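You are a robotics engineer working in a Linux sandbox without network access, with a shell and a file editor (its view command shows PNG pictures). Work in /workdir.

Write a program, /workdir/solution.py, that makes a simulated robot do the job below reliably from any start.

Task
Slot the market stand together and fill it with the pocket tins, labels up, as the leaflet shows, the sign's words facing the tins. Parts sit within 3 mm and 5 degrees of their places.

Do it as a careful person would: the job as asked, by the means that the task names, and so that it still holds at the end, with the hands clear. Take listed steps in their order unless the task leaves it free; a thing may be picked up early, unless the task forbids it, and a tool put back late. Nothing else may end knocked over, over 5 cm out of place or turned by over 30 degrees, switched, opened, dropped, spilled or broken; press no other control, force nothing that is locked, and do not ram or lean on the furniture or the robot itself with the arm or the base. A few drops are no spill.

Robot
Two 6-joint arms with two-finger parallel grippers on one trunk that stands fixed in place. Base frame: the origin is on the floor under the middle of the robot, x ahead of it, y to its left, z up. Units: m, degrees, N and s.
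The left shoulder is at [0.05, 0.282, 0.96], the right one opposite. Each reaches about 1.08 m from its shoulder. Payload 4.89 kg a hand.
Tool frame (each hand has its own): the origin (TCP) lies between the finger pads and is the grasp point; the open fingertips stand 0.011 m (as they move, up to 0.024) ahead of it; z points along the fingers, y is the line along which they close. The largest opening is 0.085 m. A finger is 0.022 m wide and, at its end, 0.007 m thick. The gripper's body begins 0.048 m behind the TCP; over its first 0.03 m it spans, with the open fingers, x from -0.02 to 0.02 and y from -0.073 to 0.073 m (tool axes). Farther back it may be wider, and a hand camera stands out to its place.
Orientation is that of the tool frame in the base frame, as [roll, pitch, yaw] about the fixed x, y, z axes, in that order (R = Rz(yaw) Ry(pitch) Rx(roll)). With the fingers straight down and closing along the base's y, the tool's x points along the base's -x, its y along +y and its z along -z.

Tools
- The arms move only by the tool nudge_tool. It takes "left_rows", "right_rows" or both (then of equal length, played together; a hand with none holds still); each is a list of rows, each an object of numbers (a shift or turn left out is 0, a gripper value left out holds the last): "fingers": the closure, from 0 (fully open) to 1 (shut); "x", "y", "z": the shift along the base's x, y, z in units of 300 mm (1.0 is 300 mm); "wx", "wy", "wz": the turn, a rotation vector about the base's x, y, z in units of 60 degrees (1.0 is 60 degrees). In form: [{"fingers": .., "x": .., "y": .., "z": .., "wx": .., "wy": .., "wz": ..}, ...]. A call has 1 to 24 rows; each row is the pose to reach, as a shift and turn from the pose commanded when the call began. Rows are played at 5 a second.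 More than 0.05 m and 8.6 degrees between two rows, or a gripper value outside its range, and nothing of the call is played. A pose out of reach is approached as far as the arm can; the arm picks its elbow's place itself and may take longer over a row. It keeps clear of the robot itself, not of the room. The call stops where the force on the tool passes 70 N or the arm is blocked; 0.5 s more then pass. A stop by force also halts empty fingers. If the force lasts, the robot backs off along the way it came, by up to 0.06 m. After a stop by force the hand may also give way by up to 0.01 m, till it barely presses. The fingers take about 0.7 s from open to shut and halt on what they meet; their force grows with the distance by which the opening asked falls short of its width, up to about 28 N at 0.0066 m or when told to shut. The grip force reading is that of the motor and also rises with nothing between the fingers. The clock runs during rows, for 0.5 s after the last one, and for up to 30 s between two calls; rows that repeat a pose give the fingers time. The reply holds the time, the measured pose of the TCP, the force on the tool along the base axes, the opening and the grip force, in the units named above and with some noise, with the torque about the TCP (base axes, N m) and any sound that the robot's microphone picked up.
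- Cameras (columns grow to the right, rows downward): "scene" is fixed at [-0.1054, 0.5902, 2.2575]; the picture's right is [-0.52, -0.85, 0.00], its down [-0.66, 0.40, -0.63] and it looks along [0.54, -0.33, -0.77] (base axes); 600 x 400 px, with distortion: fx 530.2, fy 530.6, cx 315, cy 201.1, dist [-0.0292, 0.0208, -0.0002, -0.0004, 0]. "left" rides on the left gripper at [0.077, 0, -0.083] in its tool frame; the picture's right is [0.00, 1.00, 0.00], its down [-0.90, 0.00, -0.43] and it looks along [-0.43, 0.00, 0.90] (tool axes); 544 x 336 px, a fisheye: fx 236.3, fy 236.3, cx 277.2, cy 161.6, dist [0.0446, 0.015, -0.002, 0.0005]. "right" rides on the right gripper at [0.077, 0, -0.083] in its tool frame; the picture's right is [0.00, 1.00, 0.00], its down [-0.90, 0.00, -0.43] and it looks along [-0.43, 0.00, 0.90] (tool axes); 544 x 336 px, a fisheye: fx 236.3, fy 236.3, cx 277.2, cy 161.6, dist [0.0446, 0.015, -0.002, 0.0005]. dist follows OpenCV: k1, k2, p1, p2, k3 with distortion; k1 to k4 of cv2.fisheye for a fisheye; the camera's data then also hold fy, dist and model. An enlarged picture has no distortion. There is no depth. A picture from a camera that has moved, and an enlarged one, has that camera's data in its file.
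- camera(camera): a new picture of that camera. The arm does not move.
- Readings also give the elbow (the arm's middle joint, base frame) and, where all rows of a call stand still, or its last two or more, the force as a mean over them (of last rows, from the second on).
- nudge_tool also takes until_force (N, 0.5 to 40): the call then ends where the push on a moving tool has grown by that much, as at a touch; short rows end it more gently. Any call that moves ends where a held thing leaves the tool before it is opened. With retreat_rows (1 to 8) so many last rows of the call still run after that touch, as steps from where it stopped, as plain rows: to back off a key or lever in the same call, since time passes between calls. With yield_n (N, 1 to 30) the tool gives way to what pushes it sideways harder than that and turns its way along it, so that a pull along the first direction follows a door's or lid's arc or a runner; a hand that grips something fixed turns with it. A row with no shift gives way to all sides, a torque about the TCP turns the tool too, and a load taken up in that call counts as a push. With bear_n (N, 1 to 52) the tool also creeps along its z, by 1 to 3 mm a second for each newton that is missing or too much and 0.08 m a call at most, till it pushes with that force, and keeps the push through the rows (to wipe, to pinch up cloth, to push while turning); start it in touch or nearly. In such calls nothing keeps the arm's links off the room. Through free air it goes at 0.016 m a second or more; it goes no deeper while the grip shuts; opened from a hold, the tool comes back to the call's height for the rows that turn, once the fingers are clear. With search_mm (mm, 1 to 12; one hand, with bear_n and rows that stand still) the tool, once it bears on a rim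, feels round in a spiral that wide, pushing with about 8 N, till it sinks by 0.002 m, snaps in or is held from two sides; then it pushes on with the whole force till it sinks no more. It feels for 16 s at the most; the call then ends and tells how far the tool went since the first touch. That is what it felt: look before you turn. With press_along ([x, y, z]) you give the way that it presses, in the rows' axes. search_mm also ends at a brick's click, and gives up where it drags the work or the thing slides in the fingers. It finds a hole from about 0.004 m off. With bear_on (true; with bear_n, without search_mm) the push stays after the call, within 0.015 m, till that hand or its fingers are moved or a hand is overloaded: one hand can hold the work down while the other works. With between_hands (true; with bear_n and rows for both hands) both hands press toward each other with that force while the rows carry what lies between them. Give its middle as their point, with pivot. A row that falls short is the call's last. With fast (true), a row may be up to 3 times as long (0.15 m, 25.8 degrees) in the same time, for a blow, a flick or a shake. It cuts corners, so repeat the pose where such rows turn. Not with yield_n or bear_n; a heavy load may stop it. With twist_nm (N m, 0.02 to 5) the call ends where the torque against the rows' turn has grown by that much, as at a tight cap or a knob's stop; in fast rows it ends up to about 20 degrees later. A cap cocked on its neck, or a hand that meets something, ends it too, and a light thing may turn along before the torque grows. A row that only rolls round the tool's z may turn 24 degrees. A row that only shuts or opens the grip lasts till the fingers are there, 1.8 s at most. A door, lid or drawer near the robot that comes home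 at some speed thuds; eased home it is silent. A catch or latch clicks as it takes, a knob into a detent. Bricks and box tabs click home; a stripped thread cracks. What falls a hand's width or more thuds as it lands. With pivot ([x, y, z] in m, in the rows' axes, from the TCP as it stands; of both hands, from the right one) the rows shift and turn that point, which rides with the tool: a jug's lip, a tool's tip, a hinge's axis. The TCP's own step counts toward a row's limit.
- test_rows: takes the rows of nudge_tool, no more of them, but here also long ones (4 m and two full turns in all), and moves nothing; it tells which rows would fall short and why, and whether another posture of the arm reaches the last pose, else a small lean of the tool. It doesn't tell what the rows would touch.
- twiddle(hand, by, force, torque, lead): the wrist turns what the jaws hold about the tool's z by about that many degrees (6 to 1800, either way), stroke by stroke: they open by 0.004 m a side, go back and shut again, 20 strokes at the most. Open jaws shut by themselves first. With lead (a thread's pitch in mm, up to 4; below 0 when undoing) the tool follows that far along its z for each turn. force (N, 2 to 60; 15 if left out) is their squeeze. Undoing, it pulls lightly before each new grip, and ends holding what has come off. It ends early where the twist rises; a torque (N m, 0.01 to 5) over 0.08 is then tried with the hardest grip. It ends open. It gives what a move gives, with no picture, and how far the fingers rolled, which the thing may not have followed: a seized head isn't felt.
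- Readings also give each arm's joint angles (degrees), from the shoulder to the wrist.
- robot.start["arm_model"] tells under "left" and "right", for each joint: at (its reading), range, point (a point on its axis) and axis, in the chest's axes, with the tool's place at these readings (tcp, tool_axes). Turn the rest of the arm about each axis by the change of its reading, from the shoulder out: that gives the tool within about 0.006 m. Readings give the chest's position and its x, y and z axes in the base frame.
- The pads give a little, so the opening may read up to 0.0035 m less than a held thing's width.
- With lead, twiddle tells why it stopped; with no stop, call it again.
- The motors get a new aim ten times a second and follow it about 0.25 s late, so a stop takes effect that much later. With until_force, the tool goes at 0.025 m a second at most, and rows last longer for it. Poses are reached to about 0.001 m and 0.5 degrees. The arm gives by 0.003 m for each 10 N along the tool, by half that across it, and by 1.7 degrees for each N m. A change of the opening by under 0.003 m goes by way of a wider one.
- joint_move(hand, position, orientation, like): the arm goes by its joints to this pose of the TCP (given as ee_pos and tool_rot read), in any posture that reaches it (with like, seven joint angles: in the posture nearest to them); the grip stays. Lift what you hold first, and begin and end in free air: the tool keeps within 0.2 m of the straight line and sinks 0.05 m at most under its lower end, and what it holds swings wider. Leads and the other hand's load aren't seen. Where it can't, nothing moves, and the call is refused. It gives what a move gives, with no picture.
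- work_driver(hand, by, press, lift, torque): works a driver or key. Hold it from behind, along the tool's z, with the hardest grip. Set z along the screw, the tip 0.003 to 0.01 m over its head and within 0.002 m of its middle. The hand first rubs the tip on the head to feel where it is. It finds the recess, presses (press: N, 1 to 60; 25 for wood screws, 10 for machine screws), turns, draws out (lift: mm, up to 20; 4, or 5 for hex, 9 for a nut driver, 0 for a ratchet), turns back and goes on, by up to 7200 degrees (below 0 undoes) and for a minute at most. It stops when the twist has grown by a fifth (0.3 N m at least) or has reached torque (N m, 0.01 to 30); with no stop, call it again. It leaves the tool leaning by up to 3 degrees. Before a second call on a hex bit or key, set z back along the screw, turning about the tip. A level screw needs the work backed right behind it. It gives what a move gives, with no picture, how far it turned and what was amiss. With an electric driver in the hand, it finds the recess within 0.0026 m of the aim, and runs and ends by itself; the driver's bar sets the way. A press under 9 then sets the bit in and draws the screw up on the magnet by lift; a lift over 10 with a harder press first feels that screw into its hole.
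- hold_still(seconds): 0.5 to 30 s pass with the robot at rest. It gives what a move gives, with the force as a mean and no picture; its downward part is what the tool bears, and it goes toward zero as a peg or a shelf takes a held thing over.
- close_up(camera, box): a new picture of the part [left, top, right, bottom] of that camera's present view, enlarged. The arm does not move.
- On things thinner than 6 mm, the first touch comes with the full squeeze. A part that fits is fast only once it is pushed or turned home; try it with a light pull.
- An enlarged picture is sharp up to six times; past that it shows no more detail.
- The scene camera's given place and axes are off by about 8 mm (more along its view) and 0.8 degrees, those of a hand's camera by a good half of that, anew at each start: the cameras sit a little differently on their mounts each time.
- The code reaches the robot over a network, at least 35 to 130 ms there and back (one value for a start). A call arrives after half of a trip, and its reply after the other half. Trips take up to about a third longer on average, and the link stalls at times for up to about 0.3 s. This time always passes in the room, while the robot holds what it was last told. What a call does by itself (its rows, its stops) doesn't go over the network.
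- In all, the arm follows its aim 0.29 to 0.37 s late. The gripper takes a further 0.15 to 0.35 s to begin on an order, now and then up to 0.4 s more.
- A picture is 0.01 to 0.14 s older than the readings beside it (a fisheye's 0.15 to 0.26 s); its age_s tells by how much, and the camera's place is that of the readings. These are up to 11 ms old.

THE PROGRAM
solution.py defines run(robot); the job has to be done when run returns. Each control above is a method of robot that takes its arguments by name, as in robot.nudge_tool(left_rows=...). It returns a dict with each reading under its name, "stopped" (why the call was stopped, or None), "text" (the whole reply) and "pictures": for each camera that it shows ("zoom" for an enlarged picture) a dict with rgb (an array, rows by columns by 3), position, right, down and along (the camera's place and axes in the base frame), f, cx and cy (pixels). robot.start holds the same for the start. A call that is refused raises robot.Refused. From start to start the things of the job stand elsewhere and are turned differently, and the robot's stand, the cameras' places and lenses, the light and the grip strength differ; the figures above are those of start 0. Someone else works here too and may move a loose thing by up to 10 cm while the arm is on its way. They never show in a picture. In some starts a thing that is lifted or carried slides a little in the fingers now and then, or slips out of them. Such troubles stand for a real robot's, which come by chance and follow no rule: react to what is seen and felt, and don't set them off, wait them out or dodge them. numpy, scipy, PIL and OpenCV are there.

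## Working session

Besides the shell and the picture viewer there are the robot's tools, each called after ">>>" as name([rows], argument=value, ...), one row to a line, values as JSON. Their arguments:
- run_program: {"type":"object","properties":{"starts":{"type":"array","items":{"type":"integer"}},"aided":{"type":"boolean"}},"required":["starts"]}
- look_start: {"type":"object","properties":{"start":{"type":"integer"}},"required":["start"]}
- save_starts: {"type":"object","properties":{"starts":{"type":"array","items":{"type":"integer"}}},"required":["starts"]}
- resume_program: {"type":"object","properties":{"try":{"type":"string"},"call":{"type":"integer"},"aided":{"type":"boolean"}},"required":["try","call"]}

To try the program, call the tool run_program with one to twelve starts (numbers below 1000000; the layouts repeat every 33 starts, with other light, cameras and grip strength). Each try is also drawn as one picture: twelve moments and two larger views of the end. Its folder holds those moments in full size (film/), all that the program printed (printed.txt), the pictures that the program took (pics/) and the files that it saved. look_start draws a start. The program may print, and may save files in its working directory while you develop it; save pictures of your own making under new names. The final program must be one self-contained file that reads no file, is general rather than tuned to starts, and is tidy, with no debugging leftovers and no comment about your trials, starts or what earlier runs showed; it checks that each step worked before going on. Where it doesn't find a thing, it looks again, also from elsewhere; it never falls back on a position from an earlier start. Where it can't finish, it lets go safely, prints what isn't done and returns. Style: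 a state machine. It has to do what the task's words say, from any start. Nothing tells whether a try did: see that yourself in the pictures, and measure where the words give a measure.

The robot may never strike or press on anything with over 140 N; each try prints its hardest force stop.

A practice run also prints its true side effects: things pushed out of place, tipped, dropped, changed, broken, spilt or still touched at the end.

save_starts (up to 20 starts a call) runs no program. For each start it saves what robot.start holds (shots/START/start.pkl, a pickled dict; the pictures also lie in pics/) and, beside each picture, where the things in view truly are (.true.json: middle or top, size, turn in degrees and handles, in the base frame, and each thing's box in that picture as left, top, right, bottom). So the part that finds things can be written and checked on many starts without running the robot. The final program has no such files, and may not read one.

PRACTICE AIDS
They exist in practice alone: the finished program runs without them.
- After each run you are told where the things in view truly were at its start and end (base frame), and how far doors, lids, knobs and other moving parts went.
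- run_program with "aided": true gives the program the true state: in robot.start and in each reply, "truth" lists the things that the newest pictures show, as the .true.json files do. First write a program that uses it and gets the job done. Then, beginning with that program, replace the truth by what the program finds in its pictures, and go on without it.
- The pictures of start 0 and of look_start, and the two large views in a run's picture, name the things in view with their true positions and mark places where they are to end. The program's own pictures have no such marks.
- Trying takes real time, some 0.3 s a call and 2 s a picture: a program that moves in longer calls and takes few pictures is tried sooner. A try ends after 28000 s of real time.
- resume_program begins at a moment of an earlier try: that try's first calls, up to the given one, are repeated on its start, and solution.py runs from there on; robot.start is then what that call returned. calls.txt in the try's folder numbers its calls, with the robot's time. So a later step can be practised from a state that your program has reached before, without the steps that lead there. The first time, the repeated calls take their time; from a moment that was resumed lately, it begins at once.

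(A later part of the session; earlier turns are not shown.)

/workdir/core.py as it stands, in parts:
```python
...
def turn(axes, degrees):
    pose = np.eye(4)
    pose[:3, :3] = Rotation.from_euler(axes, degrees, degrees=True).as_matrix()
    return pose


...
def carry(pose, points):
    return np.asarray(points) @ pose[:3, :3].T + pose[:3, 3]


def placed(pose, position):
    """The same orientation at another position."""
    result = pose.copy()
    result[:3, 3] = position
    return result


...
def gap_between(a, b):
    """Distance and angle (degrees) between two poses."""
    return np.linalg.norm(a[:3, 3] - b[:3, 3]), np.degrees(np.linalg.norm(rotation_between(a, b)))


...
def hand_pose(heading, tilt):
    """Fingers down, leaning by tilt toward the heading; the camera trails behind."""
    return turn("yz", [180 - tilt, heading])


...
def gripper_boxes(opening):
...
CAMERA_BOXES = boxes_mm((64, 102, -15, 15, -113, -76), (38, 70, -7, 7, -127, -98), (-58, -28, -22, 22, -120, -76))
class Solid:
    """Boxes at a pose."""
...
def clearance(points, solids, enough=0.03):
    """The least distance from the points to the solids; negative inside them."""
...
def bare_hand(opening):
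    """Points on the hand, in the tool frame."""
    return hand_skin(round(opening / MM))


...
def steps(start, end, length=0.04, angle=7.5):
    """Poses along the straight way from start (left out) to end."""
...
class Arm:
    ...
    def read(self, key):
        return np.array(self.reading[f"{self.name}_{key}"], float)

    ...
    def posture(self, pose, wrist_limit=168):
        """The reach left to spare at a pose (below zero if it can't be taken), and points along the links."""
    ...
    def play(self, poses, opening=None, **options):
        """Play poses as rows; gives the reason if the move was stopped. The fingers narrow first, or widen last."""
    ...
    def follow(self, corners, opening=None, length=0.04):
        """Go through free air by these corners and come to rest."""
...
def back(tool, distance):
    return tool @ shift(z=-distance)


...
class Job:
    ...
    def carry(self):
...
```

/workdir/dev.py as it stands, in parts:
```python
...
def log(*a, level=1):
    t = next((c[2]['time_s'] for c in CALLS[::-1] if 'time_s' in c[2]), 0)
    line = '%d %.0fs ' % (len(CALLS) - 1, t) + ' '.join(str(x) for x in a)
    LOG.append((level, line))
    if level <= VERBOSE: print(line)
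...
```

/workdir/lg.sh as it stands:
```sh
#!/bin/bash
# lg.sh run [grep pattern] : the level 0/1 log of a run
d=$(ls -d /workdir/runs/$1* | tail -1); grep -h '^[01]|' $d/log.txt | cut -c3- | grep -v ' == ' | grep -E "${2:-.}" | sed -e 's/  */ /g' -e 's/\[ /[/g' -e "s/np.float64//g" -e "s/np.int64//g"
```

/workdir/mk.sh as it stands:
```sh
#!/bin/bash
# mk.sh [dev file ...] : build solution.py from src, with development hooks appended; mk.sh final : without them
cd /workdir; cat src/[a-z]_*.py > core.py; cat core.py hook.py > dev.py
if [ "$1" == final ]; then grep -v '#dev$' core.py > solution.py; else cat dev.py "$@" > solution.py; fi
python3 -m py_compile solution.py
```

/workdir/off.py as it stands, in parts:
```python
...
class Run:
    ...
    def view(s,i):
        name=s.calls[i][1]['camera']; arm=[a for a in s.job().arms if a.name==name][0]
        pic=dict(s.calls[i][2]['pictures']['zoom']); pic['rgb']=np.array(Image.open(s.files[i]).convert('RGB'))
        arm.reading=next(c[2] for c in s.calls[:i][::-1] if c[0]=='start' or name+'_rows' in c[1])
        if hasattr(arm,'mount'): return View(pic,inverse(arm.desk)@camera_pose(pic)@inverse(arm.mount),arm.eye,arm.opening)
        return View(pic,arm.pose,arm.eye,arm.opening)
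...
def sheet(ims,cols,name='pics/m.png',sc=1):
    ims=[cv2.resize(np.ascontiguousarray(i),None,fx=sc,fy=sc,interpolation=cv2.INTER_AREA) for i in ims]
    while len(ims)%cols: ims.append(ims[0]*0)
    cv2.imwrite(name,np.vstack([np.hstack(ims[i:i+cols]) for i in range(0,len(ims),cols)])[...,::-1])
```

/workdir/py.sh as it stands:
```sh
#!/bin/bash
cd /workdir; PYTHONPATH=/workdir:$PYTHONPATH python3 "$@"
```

>>> run_program(starts=[132,146,149,133,142,160])

```text
start 132: the program ran to its end; ended at 464 s after 230 calls; force stops 0; side effects: none; picture: runs/026_start132/film.png
truly, at the start (base frame, m): stand plinth middle [0.838, 0.002, 0.751], turned -90.0 degrees; stepped side middle [0.837, -0.368, 0.825], turned -90.0 degrees; stepped side middle [0.837, -0.42, 0.825], turned -90.0 degrees; tin shelf middle [0.831, 0.391, 0.762], turned -2.0 degrees; calendula pocket tin middle [0.659, -0.327, 0.749], turned 8.0 degrees; calendula pocket tin middle [0.65, -0.254, 0.749], turned -79.0 degrees; calendula pocket tin middle [0.913, -0.19, 0.758], turned -16.0 degrees; tin shelf middle [0.827, 0.313, 0.762], turned -2.0 degrees; comfrey pocket tin middle [0.729, -0.168, 0.758], turned 1.0 degrees; comfrey pocket tin middle [0.808, -0.184, 0.758], turned 25.0 degrees; comfrey pocket tin middle [0.913, -0.25, 0.758], turned 84.0 degrees; tin shelf middle [0.824, 0.235, 0.762], turned -2.0 degrees; lavender pocket tin middle [0.661, 0.027, 0.749], turned -20.0 degrees; lavender pocket tin middle [0.759, -0.297, 0.758], turned 113.0 degrees; lavender pocket tin middle [0.913, -0.31, 0.758], turned -176.0 degrees; green sign middle [0.821, 0.165, 0.78], turned -2.0 degrees
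truly, at the end (base frame, m): stand plinth middle [0.838, 0.002, 0.751], turned -90.0 degrees; stepped side middle [0.846, 0.1, 0.824], turned -90.0 degrees; stepped side middle [0.845, -0.096, 0.824], turned -90.0 degrees; tin shelf middle [0.773, 0.002, 0.787], turned -90.0 degrees; calendula pocket tin middle [0.659, -0.327, 0.749], turned 8.0 degrees; calendula pocket tin middle [0.65, -0.254, 0.749], turned -79.0 degrees; calendula pocket tin middle [0.913, -0.19, 0.758], turned -16.0 degrees; tin shelf middle [0.832, 0.002, 0.817], turned -90.0 degrees; comfrey pocket tin middle [0.729, -0.168, 0.758], turned 1.0 degrees; comfrey pocket tin middle [0.808, -0.184, 0.758], turned 25.0 degrees; comfrey pocket tin middle [0.913, -0.25, 0.758], turned 84.0 degrees; tin shelf middle [0.89, 0.002, 0.847], turned -90.0 degrees; lavender pocket tin middle [0.661, 0.027, 0.749], turned -20.0 degrees; lavender pocket tin middle [0.759, -0.297, 0.758], turned 113.0 degrees; lavender pocket tin middle [0.913, -0.31, 0.758], turned -176.0 degrees; green sign middle [0.932, 0.001, 0.899], turned -90.0 degrees
The stand is assembled and filled.
230 464s cpu 52 s

start 146: the program ran to its end; ended at 642 s after 273 calls; force stops 0; side effects: none; picture: runs/026_start146/film.png
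truly, at the start (base frame, m): stand plinth middle [0.629, -0.556, 0.751], turned -135.0 degrees; stepped side middle [0.364, -0.824, 0.825], turned -135.0 degrees; stepped side middle [0.327, -0.861, 0.825], turned -135.0 degrees; tin shelf middle [0.894, -0.271, 0.762], turned -44.0 degrees; calendula pocket tin middle [0.445, -0.738, 0.758], turned -135.0 degrees; calendula pocket tin middle [0.279, -0.691, 0.754], turned 10.0 degrees; calendula pocket tin middle [0.474, -0.688, 0.758], turned -55.0 degrees; tin shelf middle [0.841, -0.328, 0.762], turned -44.0 degrees; comfrey pocket tin middle [0.31, -0.61, 0.749], turned -151.0 degrees; comfrey pocket tin middle [0.384, -0.538, 0.749], turned 170.0 degrees; comfrey pocket tin middle [0.501, -0.794, 0.758], turned 39.0 degrees; tin shelf middle [0.787, -0.384, 0.762], turned -44.0 degrees; lavender pocket tin middle [0.445, -0.613, 0.758], turned 177.0 degrees; lavender pocket tin middle [0.379, -0.649, 0.758], turned 131.0 degrees; lavender pocket tin middle [0.459, -0.837, 0.758], turned 139.0 degrees; green sign middle [0.738, -0.435, 0.78], turned -44.0 degrees
truly, at the end (base frame, m): stand plinth middle [0.629, -0.556, 0.751], turned -135.0 degrees; stepped side middle [0.704, -0.492, 0.824], turned -135.0 degrees; stepped side middle [0.565, -0.63, 0.824], turned -135.0 degrees; tin shelf middle [0.584, -0.511, 0.787], turned 45.0 degrees; calendula pocket tin middle [0.445, -0.738, 0.758], turned -135.0 degrees; calendula pocket tin middle [0.279, -0.691, 0.754], turned 10.0 degrees; calendula pocket tin middle [0.474, -0.688, 0.758], turned -55.0 degrees; tin shelf middle [0.626, -0.552, 0.817], turned 45.0 degrees; comfrey pocket tin middle [0.31, -0.61, 0.749], turned -151.0 degrees; comfrey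 pocket tin middle [0.384, -0.538, 0.749], turned 170.0 degrees; comfrey pocket tin middle [0.501, -0.794, 0.758], turned 39.0 degrees; tin shelf middle [0.666, -0.593, 0.847], turned 45.0 degrees; lavender pocket tin middle [0.445, -0.613, 0.758], turned 177.0 degrees; lavender pocket tin middle [0.379, -0.649, 0.758], turned 131.0 degrees; lavender pocket tin middle [0.459, -0.837, 0.758], turned 139.0 degrees; green sign middle [0.697, -0.622, 0.899], turned -135.0 degrees
The stand is assembled and filled.
273 642s cpu 132 s

start 149: the program ran to its end; ended at 458 s after 195 calls; force stops 0; side effects: none; picture: runs/026_start149/film.png
truly, at the start (base frame, m): stand plinth middle [0.665, -0.52, 0.751], turned -135.0 degrees; stepped side middle [0.402, -0.781, 0.825], turned -135.0 degrees; stepped side middle [0.366, -0.818, 0.825], turned -135.0 degrees; tin shelf middle [0.928, -0.21, 0.762], turned -42.0 degrees; calendula pocket tin middle [0.483, -0.695, 0.758], turned -135.0 degrees; calendula pocket tin middle [0.293, -0.625, 0.749], turned 165.0 degrees; calendula pocket tin middle [0.465, -0.576, 0.758], turned 30.0 degrees; tin shelf middle [0.876, -0.268, 0.762], turned -42.0 degrees; comfrey pocket tin middle [0.487, -0.441, 0.749], turned -72.0 degrees; comfrey pocket tin middle [0.356, -0.564, 0.749], turned 101.0 degrees; comfrey pocket tin middle [0.383, -0.686, 0.758], turned -61.0 degrees; tin shelf middle [0.824, -0.326, 0.762], turned -42.0 degrees; lavender pocket tin middle [0.525, -0.653, 0.758], turned 65.0 degrees; lavender pocket tin middle [0.594, -0.363, 0.749], turned -122.0 degrees; lavender pocket tin middle [0.497, -0.794, 0.758], turned 139.0 degrees; green sign middle [0.778, -0.379, 0.78],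 turned -42.0 degrees
truly, at the end (base frame, m): stand plinth middle [0.665, -0.52, 0.751], turned -135.0 degrees; stepped side middle [0.739, -0.457, 0.824], turned -135.0 degrees; stepped side middle [0.601, -0.595, 0.824], turned -135.0 degrees; tin shelf middle [0.62, -0.476, 0.787], turned 45.0 degrees; calendula pocket tin middle [0.483, -0.695, 0.758], turned -135.0 degrees; calendula pocket tin middle [0.293, -0.625, 0.749], turned 165.0 degrees; calendula pocket tin middle [0.465, -0.576, 0.758], turned 30.0 degrees; tin shelf middle [0.661, -0.517, 0.817], turned 45.0 degrees; comfrey pocket tin middle [0.487, -0.441, 0.749], turned -72.0 degrees; comfrey pocket tin middle [0.356, -0.564, 0.749], turned 101.0 degrees; comfrey pocket tin middle [0.383, -0.686, 0.758], turned -61.0 degrees; tin shelf middle [0.702, -0.558, 0.847], turned 45.0 degrees; lavender pocket tin middle [0.525, -0.653, 0.758], turned 65.0 degrees; lavender pocket tin middle [0.594, -0.363, 0.749], turned -122.0 degrees; lavender pocket tin middle [0.497, -0.794, 0.758], turned 139.0 degrees; green sign middle [0.732, -0.587, 0.899], turned -135.0 degrees
The stand is assembled and filled.
195 457s cpu 47 s

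start 133: the program ran to its end; ended at 458 s after 220 calls; force stops 0; side effects: none; picture: runs/026_start133/film.png
truly, at the start (base frame, m): stand plinth middle [0.838, 0.002, 0.751], turned -90.0 degrees; stepped side middle [0.837, -0.368, 0.825], turned -90.0 degrees; stepped side middle [0.837, -0.42, 0.825], turned -90.0 degrees; tin shelf middle [0.815, 0.404, 0.762], turned 5.0 degrees; calendula pocket tin middle [1.01, -0.338, 0.749], turned 90.0 degrees; calendula pocket tin middle [0.753, -0.31, 0.758], turned -53.0 degrees; calendula pocket tin middle [0.913, -0.19, 0.758], turned -16.0 degrees; tin shelf middle [0.822, 0.327, 0.762], turned 5.0 degrees; comfrey pocket tin middle [0.683, -0.383, 0.754], turned 65.0 degrees; comfrey pocket tin middle [0.665, -0.313, 0.749], turned 136.0 degrees; comfrey pocket tin middle [0.685, -0.195, 0.755], turned 91.0 degrees; tin shelf middle [0.829, 0.249, 0.762], turned 5.0 degrees; lavender pocket tin middle [0.833, -0.19, 0.758], turned 110.0 degrees; lavender pocket tin middle [0.753, -0.25, 0.758], turned 147.0 degrees; lavender pocket tin middle [0.913, -0.31, 0.758], turned -176.0 degrees; green sign middle [0.835, 0.179, 0.78], turned 5.0 degrees
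truly, at the end (base frame, m): stand plinth middle [0.838, 0.002, 0.751], turned -90.0 degrees; stepped side middle [0.846, 0.1, 0.824], turned -90.0 degrees; stepped side middle [0.846, -0.096, 0.824], turned -90.0 degrees; tin shelf middle [0.774, 0.002, 0.787], turned -90.0 degrees; calendula pocket tin middle [1.01, -0.338, 0.749], turned 90.0 degrees; calendula pocket tin middle [0.753, -0.31, 0.758], turned -53.0 degrees; calendula pocket tin middle [0.913, -0.19, 0.758], turned -16.0 degrees; tin shelf middle [0.833, 0.002, 0.817], turned -90.0 degrees; comfrey pocket tin middle [0.683, -0.383, 0.754], turned 65.0 degrees; comfrey pocket tin middle [0.665, -0.313, 0.749], turned 136.0 degrees; comfrey pocket tin middle [0.685, -0.195, 0.755], turned 91.0 degrees; tin shelf middle [0.89, 0.001, 0.847], turned -90.0 degrees; lavender pocket tin middle [0.833, -0.19, 0.758], turned 110.0 degrees; lavender pocket tin middle [0.753, -0.25, 0.758], turned 147.0 degrees; lavender pocket tin middle [0.913, -0.31, 0.758], turned -176.0 degrees; green sign middle [0.933, 0.001, 0.899], turned -90.0 degrees
The stand is assembled and filled.
220 458s cpu 53 s

start 142: the program ran to its end; ended at 501 s after 230 calls; force stops 0; side effects: none; picture: runs/026_start142/film.png
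truly, at the start (base frame, m): stand plinth middle [0.888, -0.048, 0.751], turned -90.0 degrees; stepped side middle [0.887, -0.418, 0.825], turned -90.0 degrees; stepped side middle [0.887, -0.47, 0.825], turned -90.0 degrees; tin shelf middle [0.867, 0.35, 0.762], turned 4.0 degrees; calendula pocket tin middle [0.883, -0.3, 0.758], turned -90.0 degrees; calendula pocket tin middle [0.718, 0.007, 0.749], turned 169.0 degrees; calendula pocket tin middle [0.731, -0.235, 0.754], turned 94.0 degrees; tin shelf middle [0.873, 0.272, 0.762], turned 4.0 degrees; comfrey pocket tin middle [0.724, -0.164, 0.749], turned 120.0 degrees; comfrey pocket tin middle [0.822, -0.341, 0.758], turned -96.0 degrees; comfrey pocket tin middle [0.963, -0.3, 0.758], turned 84.0 degrees; tin shelf middle [0.878, 0.194, 0.762], turned 4.0 degrees; lavender pocket tin middle [0.71, -0.3, 0.749], turned -111.0 degrees; lavender pocket tin middle [0.827, -0.213, 0.758], turned -23.0 degrees; lavender pocket tin middle [0.963, -0.36, 0.758], turned -176.0 degrees; green sign middle [0.884, 0.124, 0.78], turned 4.0 degrees
truly, at the end (base frame, m): stand plinth middle [0.888, -0.048, 0.751], turned -90.0 degrees; stepped side middle [0.895, 0.05, 0.824], turned -90.0 degrees; stepped side middle [0.896, -0.146, 0.824], turned -90.0 degrees; tin shelf middle [0.824, -0.049, 0.787], turned -90.0 degrees; calendula pocket tin middle [0.883, -0.3, 0.758], turned -90.0 degrees; calendula pocket tin middle [0.718, 0.007, 0.749], turned 169.0 degrees; calendula pocket tin middle [0.731, -0.235, 0.754], turned 94.0 degrees; tin shelf middle [0.882, -0.048, 0.817], turned -90.0 degrees; comfrey pocket tin middle [0.724, -0.164, 0.749], turned 120.0 degrees; comfrey pocket tin middle [0.822,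 -0.341, 0.758], turned -96.0 degrees; comfrey pocket tin middle [0.963, -0.3, 0.758], turned 84.0 degrees; tin shelf middle [0.94, -0.049, 0.847], turned 90.0 degrees; lavender pocket tin middle [0.71, -0.3, 0.749], turned -111.0 degrees; lavender pocket tin middle [0.827, -0.213, 0.758], turned -23.0 degrees; lavender pocket tin middle [0.963, -0.36, 0.758], turned -176.0 degrees; green sign middle [0.983, -0.049, 0.899], turned -90.0 degrees
The stand is assembled and filled.
230 501s cpu 56 s

start 160: the program ran to its end; ended at 472 s after 206 calls; force stops 0; side effects: none; picture: runs/026_start160/film.png
truly, at the start (base frame, m): stand plinth middle [0.888, 0.002, 0.751], turned -90.0 degrees; stepped side middle [0.871, -0.376, 0.825], turned -97.0 degrees; stepped side middle [0.864, -0.427, 0.825], turned -97.0 degrees; tin shelf middle [0.886, 0.387, 0.762], turned -3.0 degrees; calendula pocket tin middle [0.882, -0.258, 0.758], turned -97.0 degrees; calendula pocket tin middle [0.728, -0.286, 0.755], turned 26.0 degrees; calendula pocket tin middle [0.969, -0.209, 0.758], turned -23.0 degrees; tin shelf middle [0.882, 0.309, 0.762], turned -3.0 degrees; comfrey pocket tin middle [0.707, 0.055, 0.749], turned -37.0 degrees; comfrey pocket tin middle [0.712, -0.366, 0.754], turned -150.0 degrees; comfrey pocket tin middle [0.88, -0.196, 0.758], turned 159.0 degrees; tin shelf middle [0.878, 0.232, 0.762], turned -3.0 degrees; lavender pocket tin middle [0.806, -0.214, 0.758], turned -103.0 degrees; lavender pocket tin middle [0.749, -0.185, 0.757], turned 83.0 degrees; lavender pocket tin middle [0.953, -0.328, 0.758], turned 177.0 degrees; green sign middle [0.874, 0.162, 0.78], turned -3.0 degrees
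truly, at the end (base frame, m): stand plinth middle [0.888, 0.002, 0.751], turned -90.0 degrees; stepped side middle [0.894, 0.1, 0.824], turned -90.0 degrees; stepped side middle [0.895, -0.096, 0.824], turned -90.0 degrees; tin shelf middle [0.824, 0.002, 0.787], turned -90.0 degrees; calendula pocket tin middle [0.882, -0.258, 0.758], turned -97.0 degrees; calendula pocket tin middle [0.728, -0.286, 0.755], turned 26.0 degrees; calendula pocket tin middle [0.969, -0.209, 0.758], turned -23.0 degrees; tin shelf middle [0.882, 0.002, 0.817], turned -90.0 degrees; comfrey pocket tin middle [0.707, 0.055, 0.749], turned -37.0 degrees; comfrey pocket tin middle [0.712, -0.366, 0.754], turned -150.0 degrees; comfrey pocket tin middle [0.88, -0.196, 0.758], turned 159.0 degrees; tin shelf middle [0.94, 0.002, 0.847], turned -90.0 degrees; lavender pocket tin middle [0.806, -0.214, 0.758], turned -103.0 degrees; lavender pocket tin middle [0.749, -0.185, 0.757], turned 83.0 degrees; lavender pocket tin middle [0.953, -0.328, 0.758], turned 177.0 degrees; green sign middle [0.982, 0.001, 0.899], turned -90.0 degrees
The stand is assembled and filled.
206 472s cpu 67 s
```

```bash
cd /workdir && python3 sg.py 026 2500 s; python3 sm.py 026; for d in runs/026*; do grep -h " in hand " $d/log.txt | sed -e 's/.*pad //' -e 's/left /l/' -e 's/right /r/' | tr '\n' ' '; echo; done; ./lg.sh 026_start146 | grep -E "found|cost|inspect|SEARCH" | cut -c1-130 | grep -v tin | head -30
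```

```text
026_start132 
  C:sign 4.3 lean 0 s-0.3/102 s1.9/70 H0 p(0.2,r0.0)12 H-0 E12/12 
  C:sign again False s0.4/90 s0.0/17 H-0 p(-0.0,r0.1)13 H0 E12/13 
  C:sign again True s0.0/97 s0.1/74 H0 p(0.1,r-0.0)12 H0 E12/12 
  C:sign again False s0.1/92 s0.1/33 H-0 p(0.4,r-0.0)13 H0 E12/12 s0.2/186 s-0.1/195 V(-2,-1,11;-0) PUSH s-0.8/175 s0.2/138 V(1,-0,0;0)
026_start133 
  C:sign 4.3 lean 0 s-0.1/106 s1.5/119 H0 p(0.7,r-0.0)13 H-0 E13/13 
  C:sign again False s0.9/89 s-0.1/19 H-0 p(-0.9,r-0.1)13 H0 E13/13 
  C:sign again True s0.2/104 s0.5/120 H-0 p(-0.4,r0.2)13 H0 E13/13 
  C:sign again False s-0.3/90 s-0.2/19 H-0 p(-0.0,r-0.1)13 H-0 E13/14 s-0.2/194 s0.6/212 V(-3,0,12;0) PUSH s-0.6/193 s-0.6/132 V(1,0,-0;0)
026_start142 
  C:sign 16.7 lean 6 s-0.5/75 s-2.0/113 H0 p(-0.2,r-0.1)19 H0 E19/20 
  C:sign again False s0.1/68 s0.1/77 H-0 p(-0.0,r-0.1)19 H0 E19/20 
  C:sign again True s-0.1/69 s0.1/114 H-0 p(0.1,r0.1)18 H0 E19/19 
  C:sign again False s1.1/74 s1.0/78 H-0 p(-0.4,r-0.0)19 H0 E18/19 s0.2/163 s1.0/160 V(-4,1,12;0) PUSH s0.1/193 s0.7/132 V(2,1,-0;0)
026_start146 
  C:sign 1.2 lean 0 s0.2/91 s-0.1/12 H0 p(0.8,r-0.1)12 H0 E12/12 
  C:sign again False s0.3/64 s-0.1/17 H0 p(-0.2,r-0.0)12 H0 E13/12 
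  C:sign again True s-0.5/89 s-0.0/13 H0 p(2.1,r0.4)32 p(0.9,r0.4)30 p(0.3,r0.3)12 H-0 E12/12 
  C:sign again False s0.4/63 s0.2/17 H-0 p(0.7,r0.3)12 H0 E12/12 s0.1/193 s0.9/164 V(4,0,12;-0) PUSH s-0.5/128 s-0.1/205 V(-1,0,-1;0)
026_start149 
  C:sign 1.2 lean 0 s-0.1/107 s-0.4/19 H1 p(-0.2,r0.3)12 H-0 E12/13 
  C:sign again False s-0.1/56 s-0.4/17 H0 p(0.1,r-0.1)12 H-0 E12/12 
  C:sign again True s0.2/109 s-0.3/15 H0 p(0.3,r-0.1)12 H0 E12/12 
  C:sign again False s0.0/51 s-0.4/14 H0 p(0.3,r-0.0)12 H-0 E12/12 s0.6/180 s-0.0/155 V(3,-0,12;-0) PUSH s0.1/130 s0.1/226 V(-1,0,-0;-0)
026_start160 
  C:sign 18.7 lean 7 s-0.6/105 s-0.1/114 H-0 p(-0.5,r0.1)20 H0 E21/21 
  C:sign again False s-0.0/110 s0.3/54 H-0 p(0.1,r-0.2)21 H0 E20/21 
  C:sign again True s-0.1/104 s0.3/119 H-1 p(0.1,r-0.1)20 H1 E20/20 
  C:sign again False s-0.1/108 s-0.3/56 H-1 p(-0.4,r0.1)19 H0 E19/20 s0.1/117 s-0.2/136 V(-0,0,11;-0) PUSH s-0.4/160 s-1.0/130 V(2,0,-1;0)
026_start132 pecks 113121111 {'CHOOSE': 8, 'ALIGN': 10} 230 464s cpu 52 s
     90 188s in hand [ 0.3 -0.1 0.2] [-0. -3.2 -0.2] [97.] 141 pad left 0.3
026_start133 pecks 112121111 {'CHOOSE': 8, 'ALIGN': 10} 220 458s cpu 53 s
026_start142 pecks 211121111 {'CHOOSE': 8, 'ALIGN': 10} 230 501s cpu 56 s
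     45 104s in hand [-0.6 -1.1 2.6] [ 0.1 -0.4 0.1] [90. 80.] 352 pad right -1.1
     53 121s in hand [ 2.7 0. -1.9] [-0.1 -3.7 0.2] [93. 80.] 363 pad right -1.0
     75 168s in hand [-0.3 -0.2 2.6] [-0.2 -0.5 0.4] [91. 77.] 332 pad right -1.2
026_start146 pecks 111111131 {'SEARCH': 4, 'RECOVER': 1, 'CHOOSE': 12, 'ALIGN': 9} 273 642s cpu 132 s
     74 178s in hand [-0.1 -0.4 -3.3] [ 0.1 -0.5 -0.1] [97.] 153 pad right 0.2
     91 208s HALTED stopped in row 7 (right hand): the held thing left the tool; the commanded pose is now the measured one
     131 285s inspect ('[ 44.9 -385.3 -13. ] [-0.3 -0.7 0.4]', (0.18), (36))
     155 343s sign cost inf False
     173 387s sign cost inf False
026_start149 pecks 111111111 {'CHOOSE': 8, 'ALIGN': 9} 195 457s cpu 47 s
026_start160 pecks 111111111 {'CHOOSE': 8, 'ALIGN': 9} 206 472s cpu 67 s
     46 106s in hand [ 0.6 0.1 -4.5] [ 0.1 -1.9 -0.1] [88. 85.] 376 pad right 0.1
     68 161s in hand [-0.3 -0.3 -4.7] [-0.2 -1.1 -0.1] [86. 87.] 388 pad right -0.2
     87 206s in hand [-1.1 0.1 -4.6] [ 0.1 -0.4 0.2] [88.] 119 pad left 0.1
     123 281s in hand [-1.4 -0. -2.7] [-0.1 0.9 -0.1] [91.] 82 pad left -0.2
r-1.3 r-1.3 l0.3 l0.3 l0.2 l0.4 l0.4 l0.4 l0.4 l0.4 l0.2 l0.1 l0.2 l0.1 
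r-0.9 r-1.0 l0.2 l0.3 l0.4 l0.4 l0.3 l0.1 l-0.0 l-0.1 l-0.3 l-0.4 l-0.5 l-0.6 
r-1.1 r-1.0 r-1.2 l-0.7 l-0.8 r-1.1 l-0.9 l-1.0 l-1.0 l-1.0 l-1.1 l-1.2 l-1.1 l-1.1 
r0.8 r0.5 r0.2 r0.1 r0.1 r0.3 r0.3 r0.1 r0.2 r0.0 r0.1 r-0.0 r-0.2 
r-0.4 r-0.0 r-0.2 r-0.2 r-0.1 r-0.1 r0.0 r-0.1 r-0.1 r-0.2 r-0.3 r-0.3 r-0.4 
r0.1 r-0.2 l0.1 l-0.2 l-0.2 l-0.3 l-0.3 l-0.3 l-0.3 l-0.2 l-0.2 l-0.1 l0.0 
13 35s found side [2.8 -377.7 -12.9] [-0.2 -0. -0.1] 0.92 346
13 35s found side [2.9 -429.5 -13. ] [-0.1 -0. -0.1] 0.85 312
13 35s found sign [45.2 -385.3 -12.6] [-0.2 -0. -0.1] 0.71 137
19 46s found shelf [-12.7 310.5 -4.9] [0. -0. 1.3] 0.98 243
19 46s found shelf [-10.8 232.6 -5. ] [0.1 -0. 1.4] 0.97 241
19 46s found shelf [-14.5 388.5 -4.9] [-0. -0. 1.3] 0.95 235
19 46s left side cost 6.2 ('right', '[2.8 -377.7 -12.9] [-0.2 -0. -0.1]', '[25. 0. 58.] [180. 15. 180.]')
21 50s inspect ('[2.8 -377.4 -12.9] [-0.1 -0. -0. ]', (0.82), (320))
39 102s right side cost 0.6 ('right', '[2.9 -429.5 -13. ] [-0.1 -0. -0.1]', '[25. 0. 58.] [180. 15. 180.]')
41 106s inspect ('[2.9 -429.1 -13.4] [-0. -0. -0.1]', (0.83), (322))
60 152s lowest shelf cost 8.1 ('right', '[-14.5 388.5 -4.9] [-0. -0. 1.3]', '[0. 0. 16.5] [180. 0. 180.]')
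62 156s inspect ('[-14. 389.3 -5.4] [-0.1 -0.1 1.2]', (0.97), (257))
82 192s middle shelf cost 9.3 ('right', '[-12.7 310.5 -4.9] [0. -0. 1.3]', '[0. 0. 16.5] [-180. 0. -180.]')
84 195s inspect ('[-12.5 311.2 -5.2] [-0. -0.1 1.3]', (0.96), (255))
94 212s found shelf [-13.6 311.5 -4.9] [-0. -0. 1.3] 0.94 234
94 212s middle shelf cost 9.3 ('right', '[-13.6 311.5 -4.9] [-0. -0. 1.3]', '[0. 0. 16.5] [180. 0. 180.]')
96 216s inspect ('[-13.9 311.6 -5.3] [-0.1 -0.1 1.2]', (0.95), (251))
112 247s top shelf cost 10.6 ('right', '[-10.8 232.6 -5. ] [0.1 -0. 1.4]', '[0. 0. 16.5] [-180. 0. -180.]')
114 250s inspect ('[-10.4 233.1 -4.7] [-0. -0.2 1.2]', (0.95), (251))
129 280s sign cost 2.5 ('right', '[45.2 -385.3 -12.6] [-0.2 -0. -0.1]', '[-20. 0. 30.] [-180. 0. -180.]')
131 285s inspect ('[44.9 -385.3 -13. ] [-0.3 -0.7 0.4]', (0.18), (36))
155 343s sign cost inf False
173 387s sign cost inf False
183 413s found sign [-9.1 162.1 -12.9] [-0.1 0.1 1.4] 0.87 153
183 413s sign cost 4.8 ('right', '[-9.1 162.1 -12.9] [-0.1 0.1 1.4]', '[-40. 0. 30.] [-180. 5. -180.]')
185 418s inspect ('[-9. 162.5 -12.6] [0. 0.4 1.6]', (0.95), (266))
```

```bash
cd /workdir && grep -hE "found (sign|side|shelf)" runs/02[1-6]*/log.txt | awk '{print $4, $(NF-1)}' | sort | awk '{a[$1]=a[$1]" "$2} END{for(k in a) print k, a[k]}' | cut -c1-200; grep -E "candidate sign|== " runs/026_start146/log.txt | sed -n '/131 /,/183 413/p' | sed -e 's/  */ /g' | awk '/==/{print} /candidate/{ if ($(NF-1)>0.5) print}' | cut -c1-110 | head -30; cat > _v.py <<'EOF'
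from off import *
r=Run('026_start146')
ks=[k for k in r.files if 133<=k<=183]; print(ks)
sheet([r.view(k).rgb[::-1,::-1] for k in ks],7,sc=0.34)
EOF
./py.sh _v.py
```

```text
side  0.70 0.72 0.72 0.74 0.74 0.74 0.75 0.77 0.77 0.77 0.77 0.77 0.77 0.78 0.78 0.78 0.78 0.78 0.79 0.79 0.79 0.80 0.80 0.80 0.80 0.80 0.80 0.80 0.80 0.81 0.81 0.81 0.81 0.81 0.82 0.82 0.82 0.82 0.82
shelf  0.83 0.85 0.85 0.85 0.85 0.85 0.85 0.85 0.85 0.86 0.86 0.86 0.86 0.86 0.86 0.86 0.86 0.87 0.87 0.87 0.87 0.87 0.87 0.87 0.88 0.88 0.88 0.88 0.88 0.88 0.88 0.88 0.89 0.89 0.89 0.89 0.89 0.89 0.9
sign  0.71 0.72 0.72 0.79 0.80 0.81 0.82 0.83 0.83 0.83 0.83 0.83 0.83 0.84 0.85 0.85 0.86 0.86 0.87 0.87 0.87 0.87 0.87 0.87 0.87 0.88 0.88 0.88 0.88 0.89 0.89 0.89 0.90 0.90 0.91 0.91 0.91 0.94 0.94
1|131 285s == SEARCH
2|151 333s candidate sign [ -9.4 160.6 -13.2] [-0.1 0. 0.2] 0.55 104
1|155 343s == CHOOSE
1|155 343s == SEARCH
2|165 369s candidate sign [ -8.8 156.9 -13.1] [ -0. -0.1 177.4] 0.69 83
1|173 387s == CHOOSE
1|173 387s == SEARCH
2|181 407s candidate sign [ -8. -448.9 -13.1] [ 1.1 -0. 180. ] 0.60 73
2|181 407s candidate sign [ 12. -448.9 -13.1] [ 1.1 0. 180. ] 0.51 67
2|183 413s candidate sign [ -9.1 162.1 -12.9] [-0.1 0.1 1.4] 0.87 153
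[133, 135, 137, 139, 141, 143, 145, 147, 149, 151, 153, 155, 157, 159, 161, 163, 165, 167, 169, 171, 173, 175, 177, 179, 181, 183]
```

View /workdir/pics/m.png

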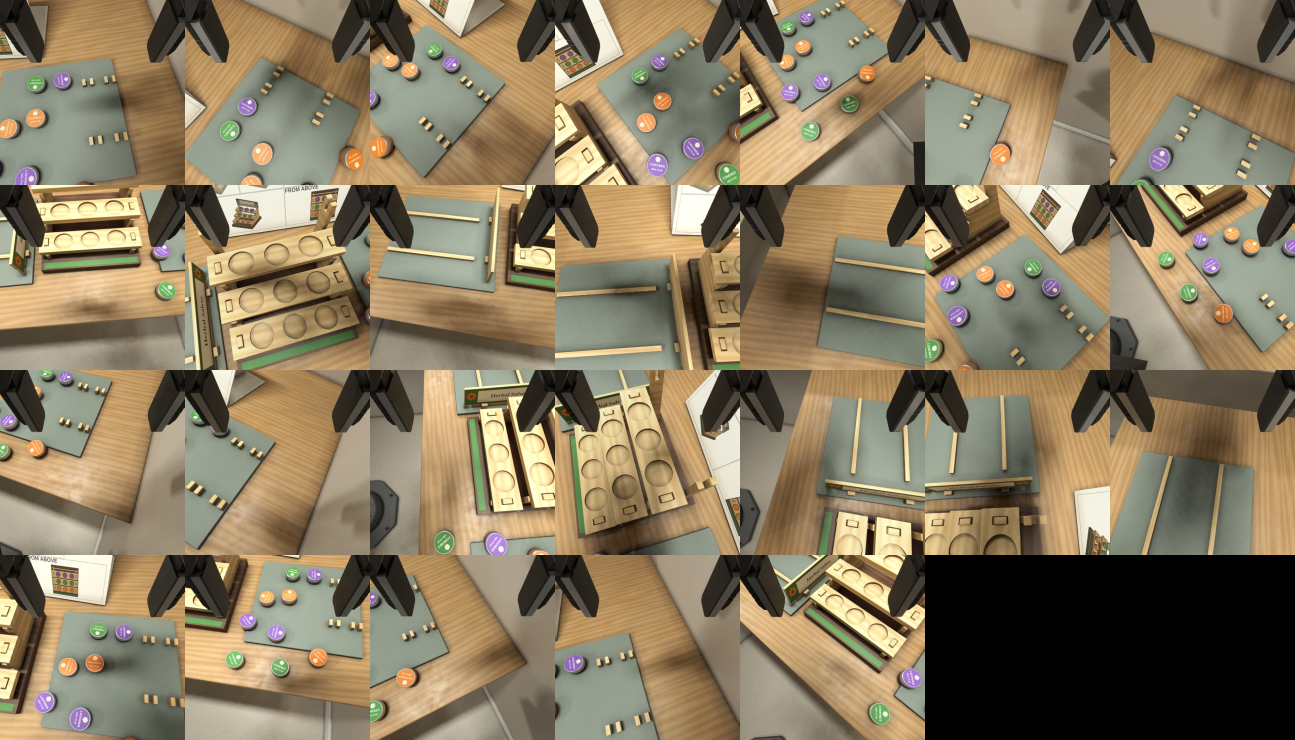

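```bash
cd /workdir && cat > _v.py <<'EOF'
from off import *
import os
for d in sorted(glob.glob('/workdir/runs/0*')):
    if not os.path.exists(d+'/record.pkl'): continue
    try: rec=pickle.load(open(d+'/record.pkl','rb'))
    except Exception as e: continue
    calls=rec['calls']
    for i,c in enumerate(calls):
        if 'left the tool' in (c[2].get('stopped') or ''):
            arm='left' if 'left_rows' in c[1] else 'right'
            L=[l for l in open(d+'/log.txt').read().split('\n') if l[:1]=='1']
            before=[l for l in L if int(l[2:].split()[0])<i]
            cl=[l for l in before if ' closed ' in l][-1]; k=int(cl[2:].split()[0]); what=[l for l in before if ' cost ' in l][-1].split(' cost')[0].split(' ',2)[2]
            print(d[-12:],i,what,'dt %.1f'%(c[2]['time_s']-calls[k][2]['time_s']),'moved',(np.array(c[2][arm+'_ee_pos'])-calls[k][2][arm+'_ee_pos'])*1e3,c[2]['stopped'][:20],[l for l in c[2]['text'].split('\n') if 'heard' in l])
print(np.array(calls[0][2]['arm_model']['left']['range']))
EOF
./py.sh _v.py | sed -e 's/  */ /g'; ls runs | wc -l; du -sh runs; df -h /workdir | tail -1
```

```text
/015_start10 209 calendula tin 2 dt 4.4 moved [49.5 95.9 72. ] stopped in row 8 (le []
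/016_start34 39 left side dt 8.2 moved [-33.9 382.5 98.6] stopped in row 21 (r ['heard: thud']
018_start101 272 comfrey tin 3 dt 5.6 moved [-37. 242.6 99.1] stopped in row 15 (r ['heard: thud']
021_start115 211 comfrey tin 3 dt 4.8 moved [-141.4 93. 86.8] stopped in row 10 (r []
021_start116 223 lavender tin 1 dt 2.2 moved [ 0.4 0.7 40.7] stopped in row 7 (ri []
021_start121 101 middle shelf dt 2.5 moved [-0.7 0.6 39.6] stopped in row 7 (le []
023_start116 166 middle shelf dt 2.1 moved [ 0. -1.1 40.9] stopped in row 7 (ri []
024_start146 107 top shelf dt 2.1 moved [ 0.3 -0.2 40. ] stopped in row 7 (ri []
026_start146 91 middle shelf dt 2.3 moved [ 0. 1.3 39.4] stopped in row 7 (ri []
[[-170. 170.]
 [ -95. 112.]
 [ 0. 0.]
 [ 2. 164.]
 [ -66. 273.]
 [-170. 170.]
 [-175. 175.]]
85
3.0G	runs
/dev/vda        252G  4.5G   77G   6% /
```

```bash
cd /workdir && cat > exp7.py <<'EOF'

def run(robot):
    job = Job(robot); L, R = job.arms
    def tool(sign, tilt, roll, at, fwd=0):
        return placed(turn("y", -fwd) @ turn("x", -sign * tilt) @ hand_pose(roll, 0), at)
    c = np.array([0.52, 0, 1.1])
    for tilt, gap, rl, rr, fwd in ((45, 0.05, 0, 0, 0), (45, 0.02, -90, 0, 0), (60, 0.02, -90, 0, 0), (60, 0.02, 0, 90, 20), (45, 0.03, -90, 90, 20), (75, 0.02, -90, 0, 30), (35, 0.05, -90, 0, 0)):
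        a, b = tool(1, tilt, rl, c + (0, gap / 2, 0), fwd), tool(-1, tilt, rr, c - (0, gap / 2, 0), fwd)
        print(tilt, gap, rl, rr, fwd, 'posture', round(L.posture(a)[0], 3), round(R.posture(b)[0], 3), 'hands %.3f' % clearance(carry(a, bare_hand(0.04)), [Solid(np.vstack([gripper_boxes(0.04), CAMERA_BOXES]), b)]))
        try:
            L.follow([a], 0.04); R.follow([back(b, 0.12)], 0.04); R.follow([b], length=0.01)
            print('  ok', gap_between(R.pose, b), R.force)
        except Halted as h:
            print('  ', h.arm.name, h, [l for l in h.arm.reading['text'].split('\n') if 'row' in l][0][:260])
        R.play(steps(R.target, back(b, 0.15))); L.play(steps(L.target, back(a, 0.1)))
    print(robot.test_rows(left_rows=[{"y": -1.5}]))
EOF
./mk.sh exp7.py
```

```text
(no output)
```

>>> run_program(starts=[0])

```text
start 0: the program ran to its end; ended at 80 s after 36 calls; force stops 0; side effects: none; picture: runs/027_start0/film.png
truly, at the start (base frame, m): stand plinth middle [0.838, 0.002, 0.751], turned -90.0 degrees; stepped side middle [0.837, -0.368, 0.825], turned -90.0 degrees; stepped side middle [0.837, -0.42, 0.825], turned -90.0 degrees; tin shelf middle [0.831, 0.391, 0.762], turned -2.0 degrees; calendula pocket tin middle [0.659, -0.327, 0.749], turned 8.0 degrees; calendula pocket tin middle [0.65, -0.254, 0.749], turned -79.0 degrees; calendula pocket tin middle [0.913, -0.19, 0.758], turned -16.0 degrees; tin shelf middle [0.827, 0.313, 0.762], turned -2.0 degrees; comfrey pocket tin middle [0.729, -0.168, 0.758], turned 1.0 degrees; comfrey pocket tin middle [0.808, -0.184, 0.758], turned 25.0 degrees; comfrey pocket tin middle [0.913, -0.25, 0.758], turned 84.0 degrees; tin shelf middle [0.824, 0.235,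 0.762], turned -2.0 degrees; lavender pocket tin middle [0.661, 0.027, 0.749], turned -20.0 degrees; lavender pocket tin middle [0.759, -0.297, 0.758], turned 113.0 degrees; lavender pocket tin middle [0.913, -0.31, 0.758], turned -176.0 degrees; green sign middle [0.821, 0.165, 0.78], turned -2.0 degrees
truly, at the end (base frame, m): stand plinth middle [0.838, 0.002, 0.751], turned -90.0 degrees; stepped side middle [0.837, -0.368, 0.825], turned -90.0 degrees; stepped side middle [0.837, -0.42, 0.825], turned -90.0 degrees; tin shelf middle [0.831, 0.391, 0.762], turned -2.0 degrees; calendula pocket tin middle [0.659, -0.327, 0.749], turned 8.0 degrees; calendula pocket tin middle [0.65, -0.254, 0.749], turned -79.0 degrees; calendula pocket tin middle [0.913, -0.19, 0.758], turned -16.0 degrees; tin shelf middle [0.827, 0.313, 0.762], turned -2.0 degrees; comfrey pocket tin middle [0.729, -0.168, 0.758], turned 1.0 degrees; comfrey pocket tin middle [0.808, -0.184, 0.758], turned 25.0 degrees; comfrey pocket tin middle [0.913, -0.25, 0.758], turned 84.0 degrees; tin shelf middle [0.824, 0.235, 0.762], turned -2.0 degrees; lavender pocket tin middle [0.661, 0.027, 0.749], turned -20.0 degrees; lavender pocket tin middle [0.759, -0.297, 0.758], turned 113.0 degrees; lavender pocket tin middle [0.913, -0.31, 0.758], turned -176.0 degrees; green sign middle [0.821, 0.165, 0.78], turned -2.0 degrees
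45 0.05 0 0 0 posture 0.325 0.325 hands -0.002
  ok (np.float64(0.001529705854077846), np.float64(0.22360677504511622)) [-0.2 -4.7  1. ]
45 0.02 -90 0 0 posture 0.321 0.321 hands 0.007
  ok (np.float64(0.00144568322947994), np.float64(0.09999999999999586)) [0.2 0.9 0.8]
60 0.02 -90 0 0 posture 0.364 0.364 hands 0.009
  ok (np.float64(0.0008774964387392281), np.float64(0.22360677504513576)) [0.1 0.1 0.1]
60 0.02 0 90 20 posture 0.405 0.405 hands 0.009
  ok (np.float64(0.002034698994937552), np.float64(0.20823558333958095)) [-0.2  0.6  0.2]
45 0.03 -90 90 20 posture 0.38 0.38 hands -0.003
  ok (np.float64(0.005608029957123923), np.float64(0.5105099875219646)) [ -5.4 -13.    8.9]
75 0.02 -90 0 30 posture 0.424 0.424 hands 0.009
  ok (np.float64(0.0013076696830621726), np.float64(0.2236067750451318)) [-0.9 -0.2  0.2]
35 0.05 -90 0 0 posture 0.296 0.296 hands 0.009
  ok (np.float64(0.0022022715545545564), np.float64(0.29999999999999427)) [-0.2 -0.7 -1.3]
{'stopped': None, 'text': 'left hand would fall short: row 1 (row 1: the arm would meet the other arm; short by 0.15 m and 0.0 degrees; no clear posture reaches the last pose from here)', 'left hand would fall short': 'row 1 (row 1: the arm would meet the other arm; short by 0.15 m and 0.0 degrees; no clear posture reaches the last pose from here)', 'pictures': {}}
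```

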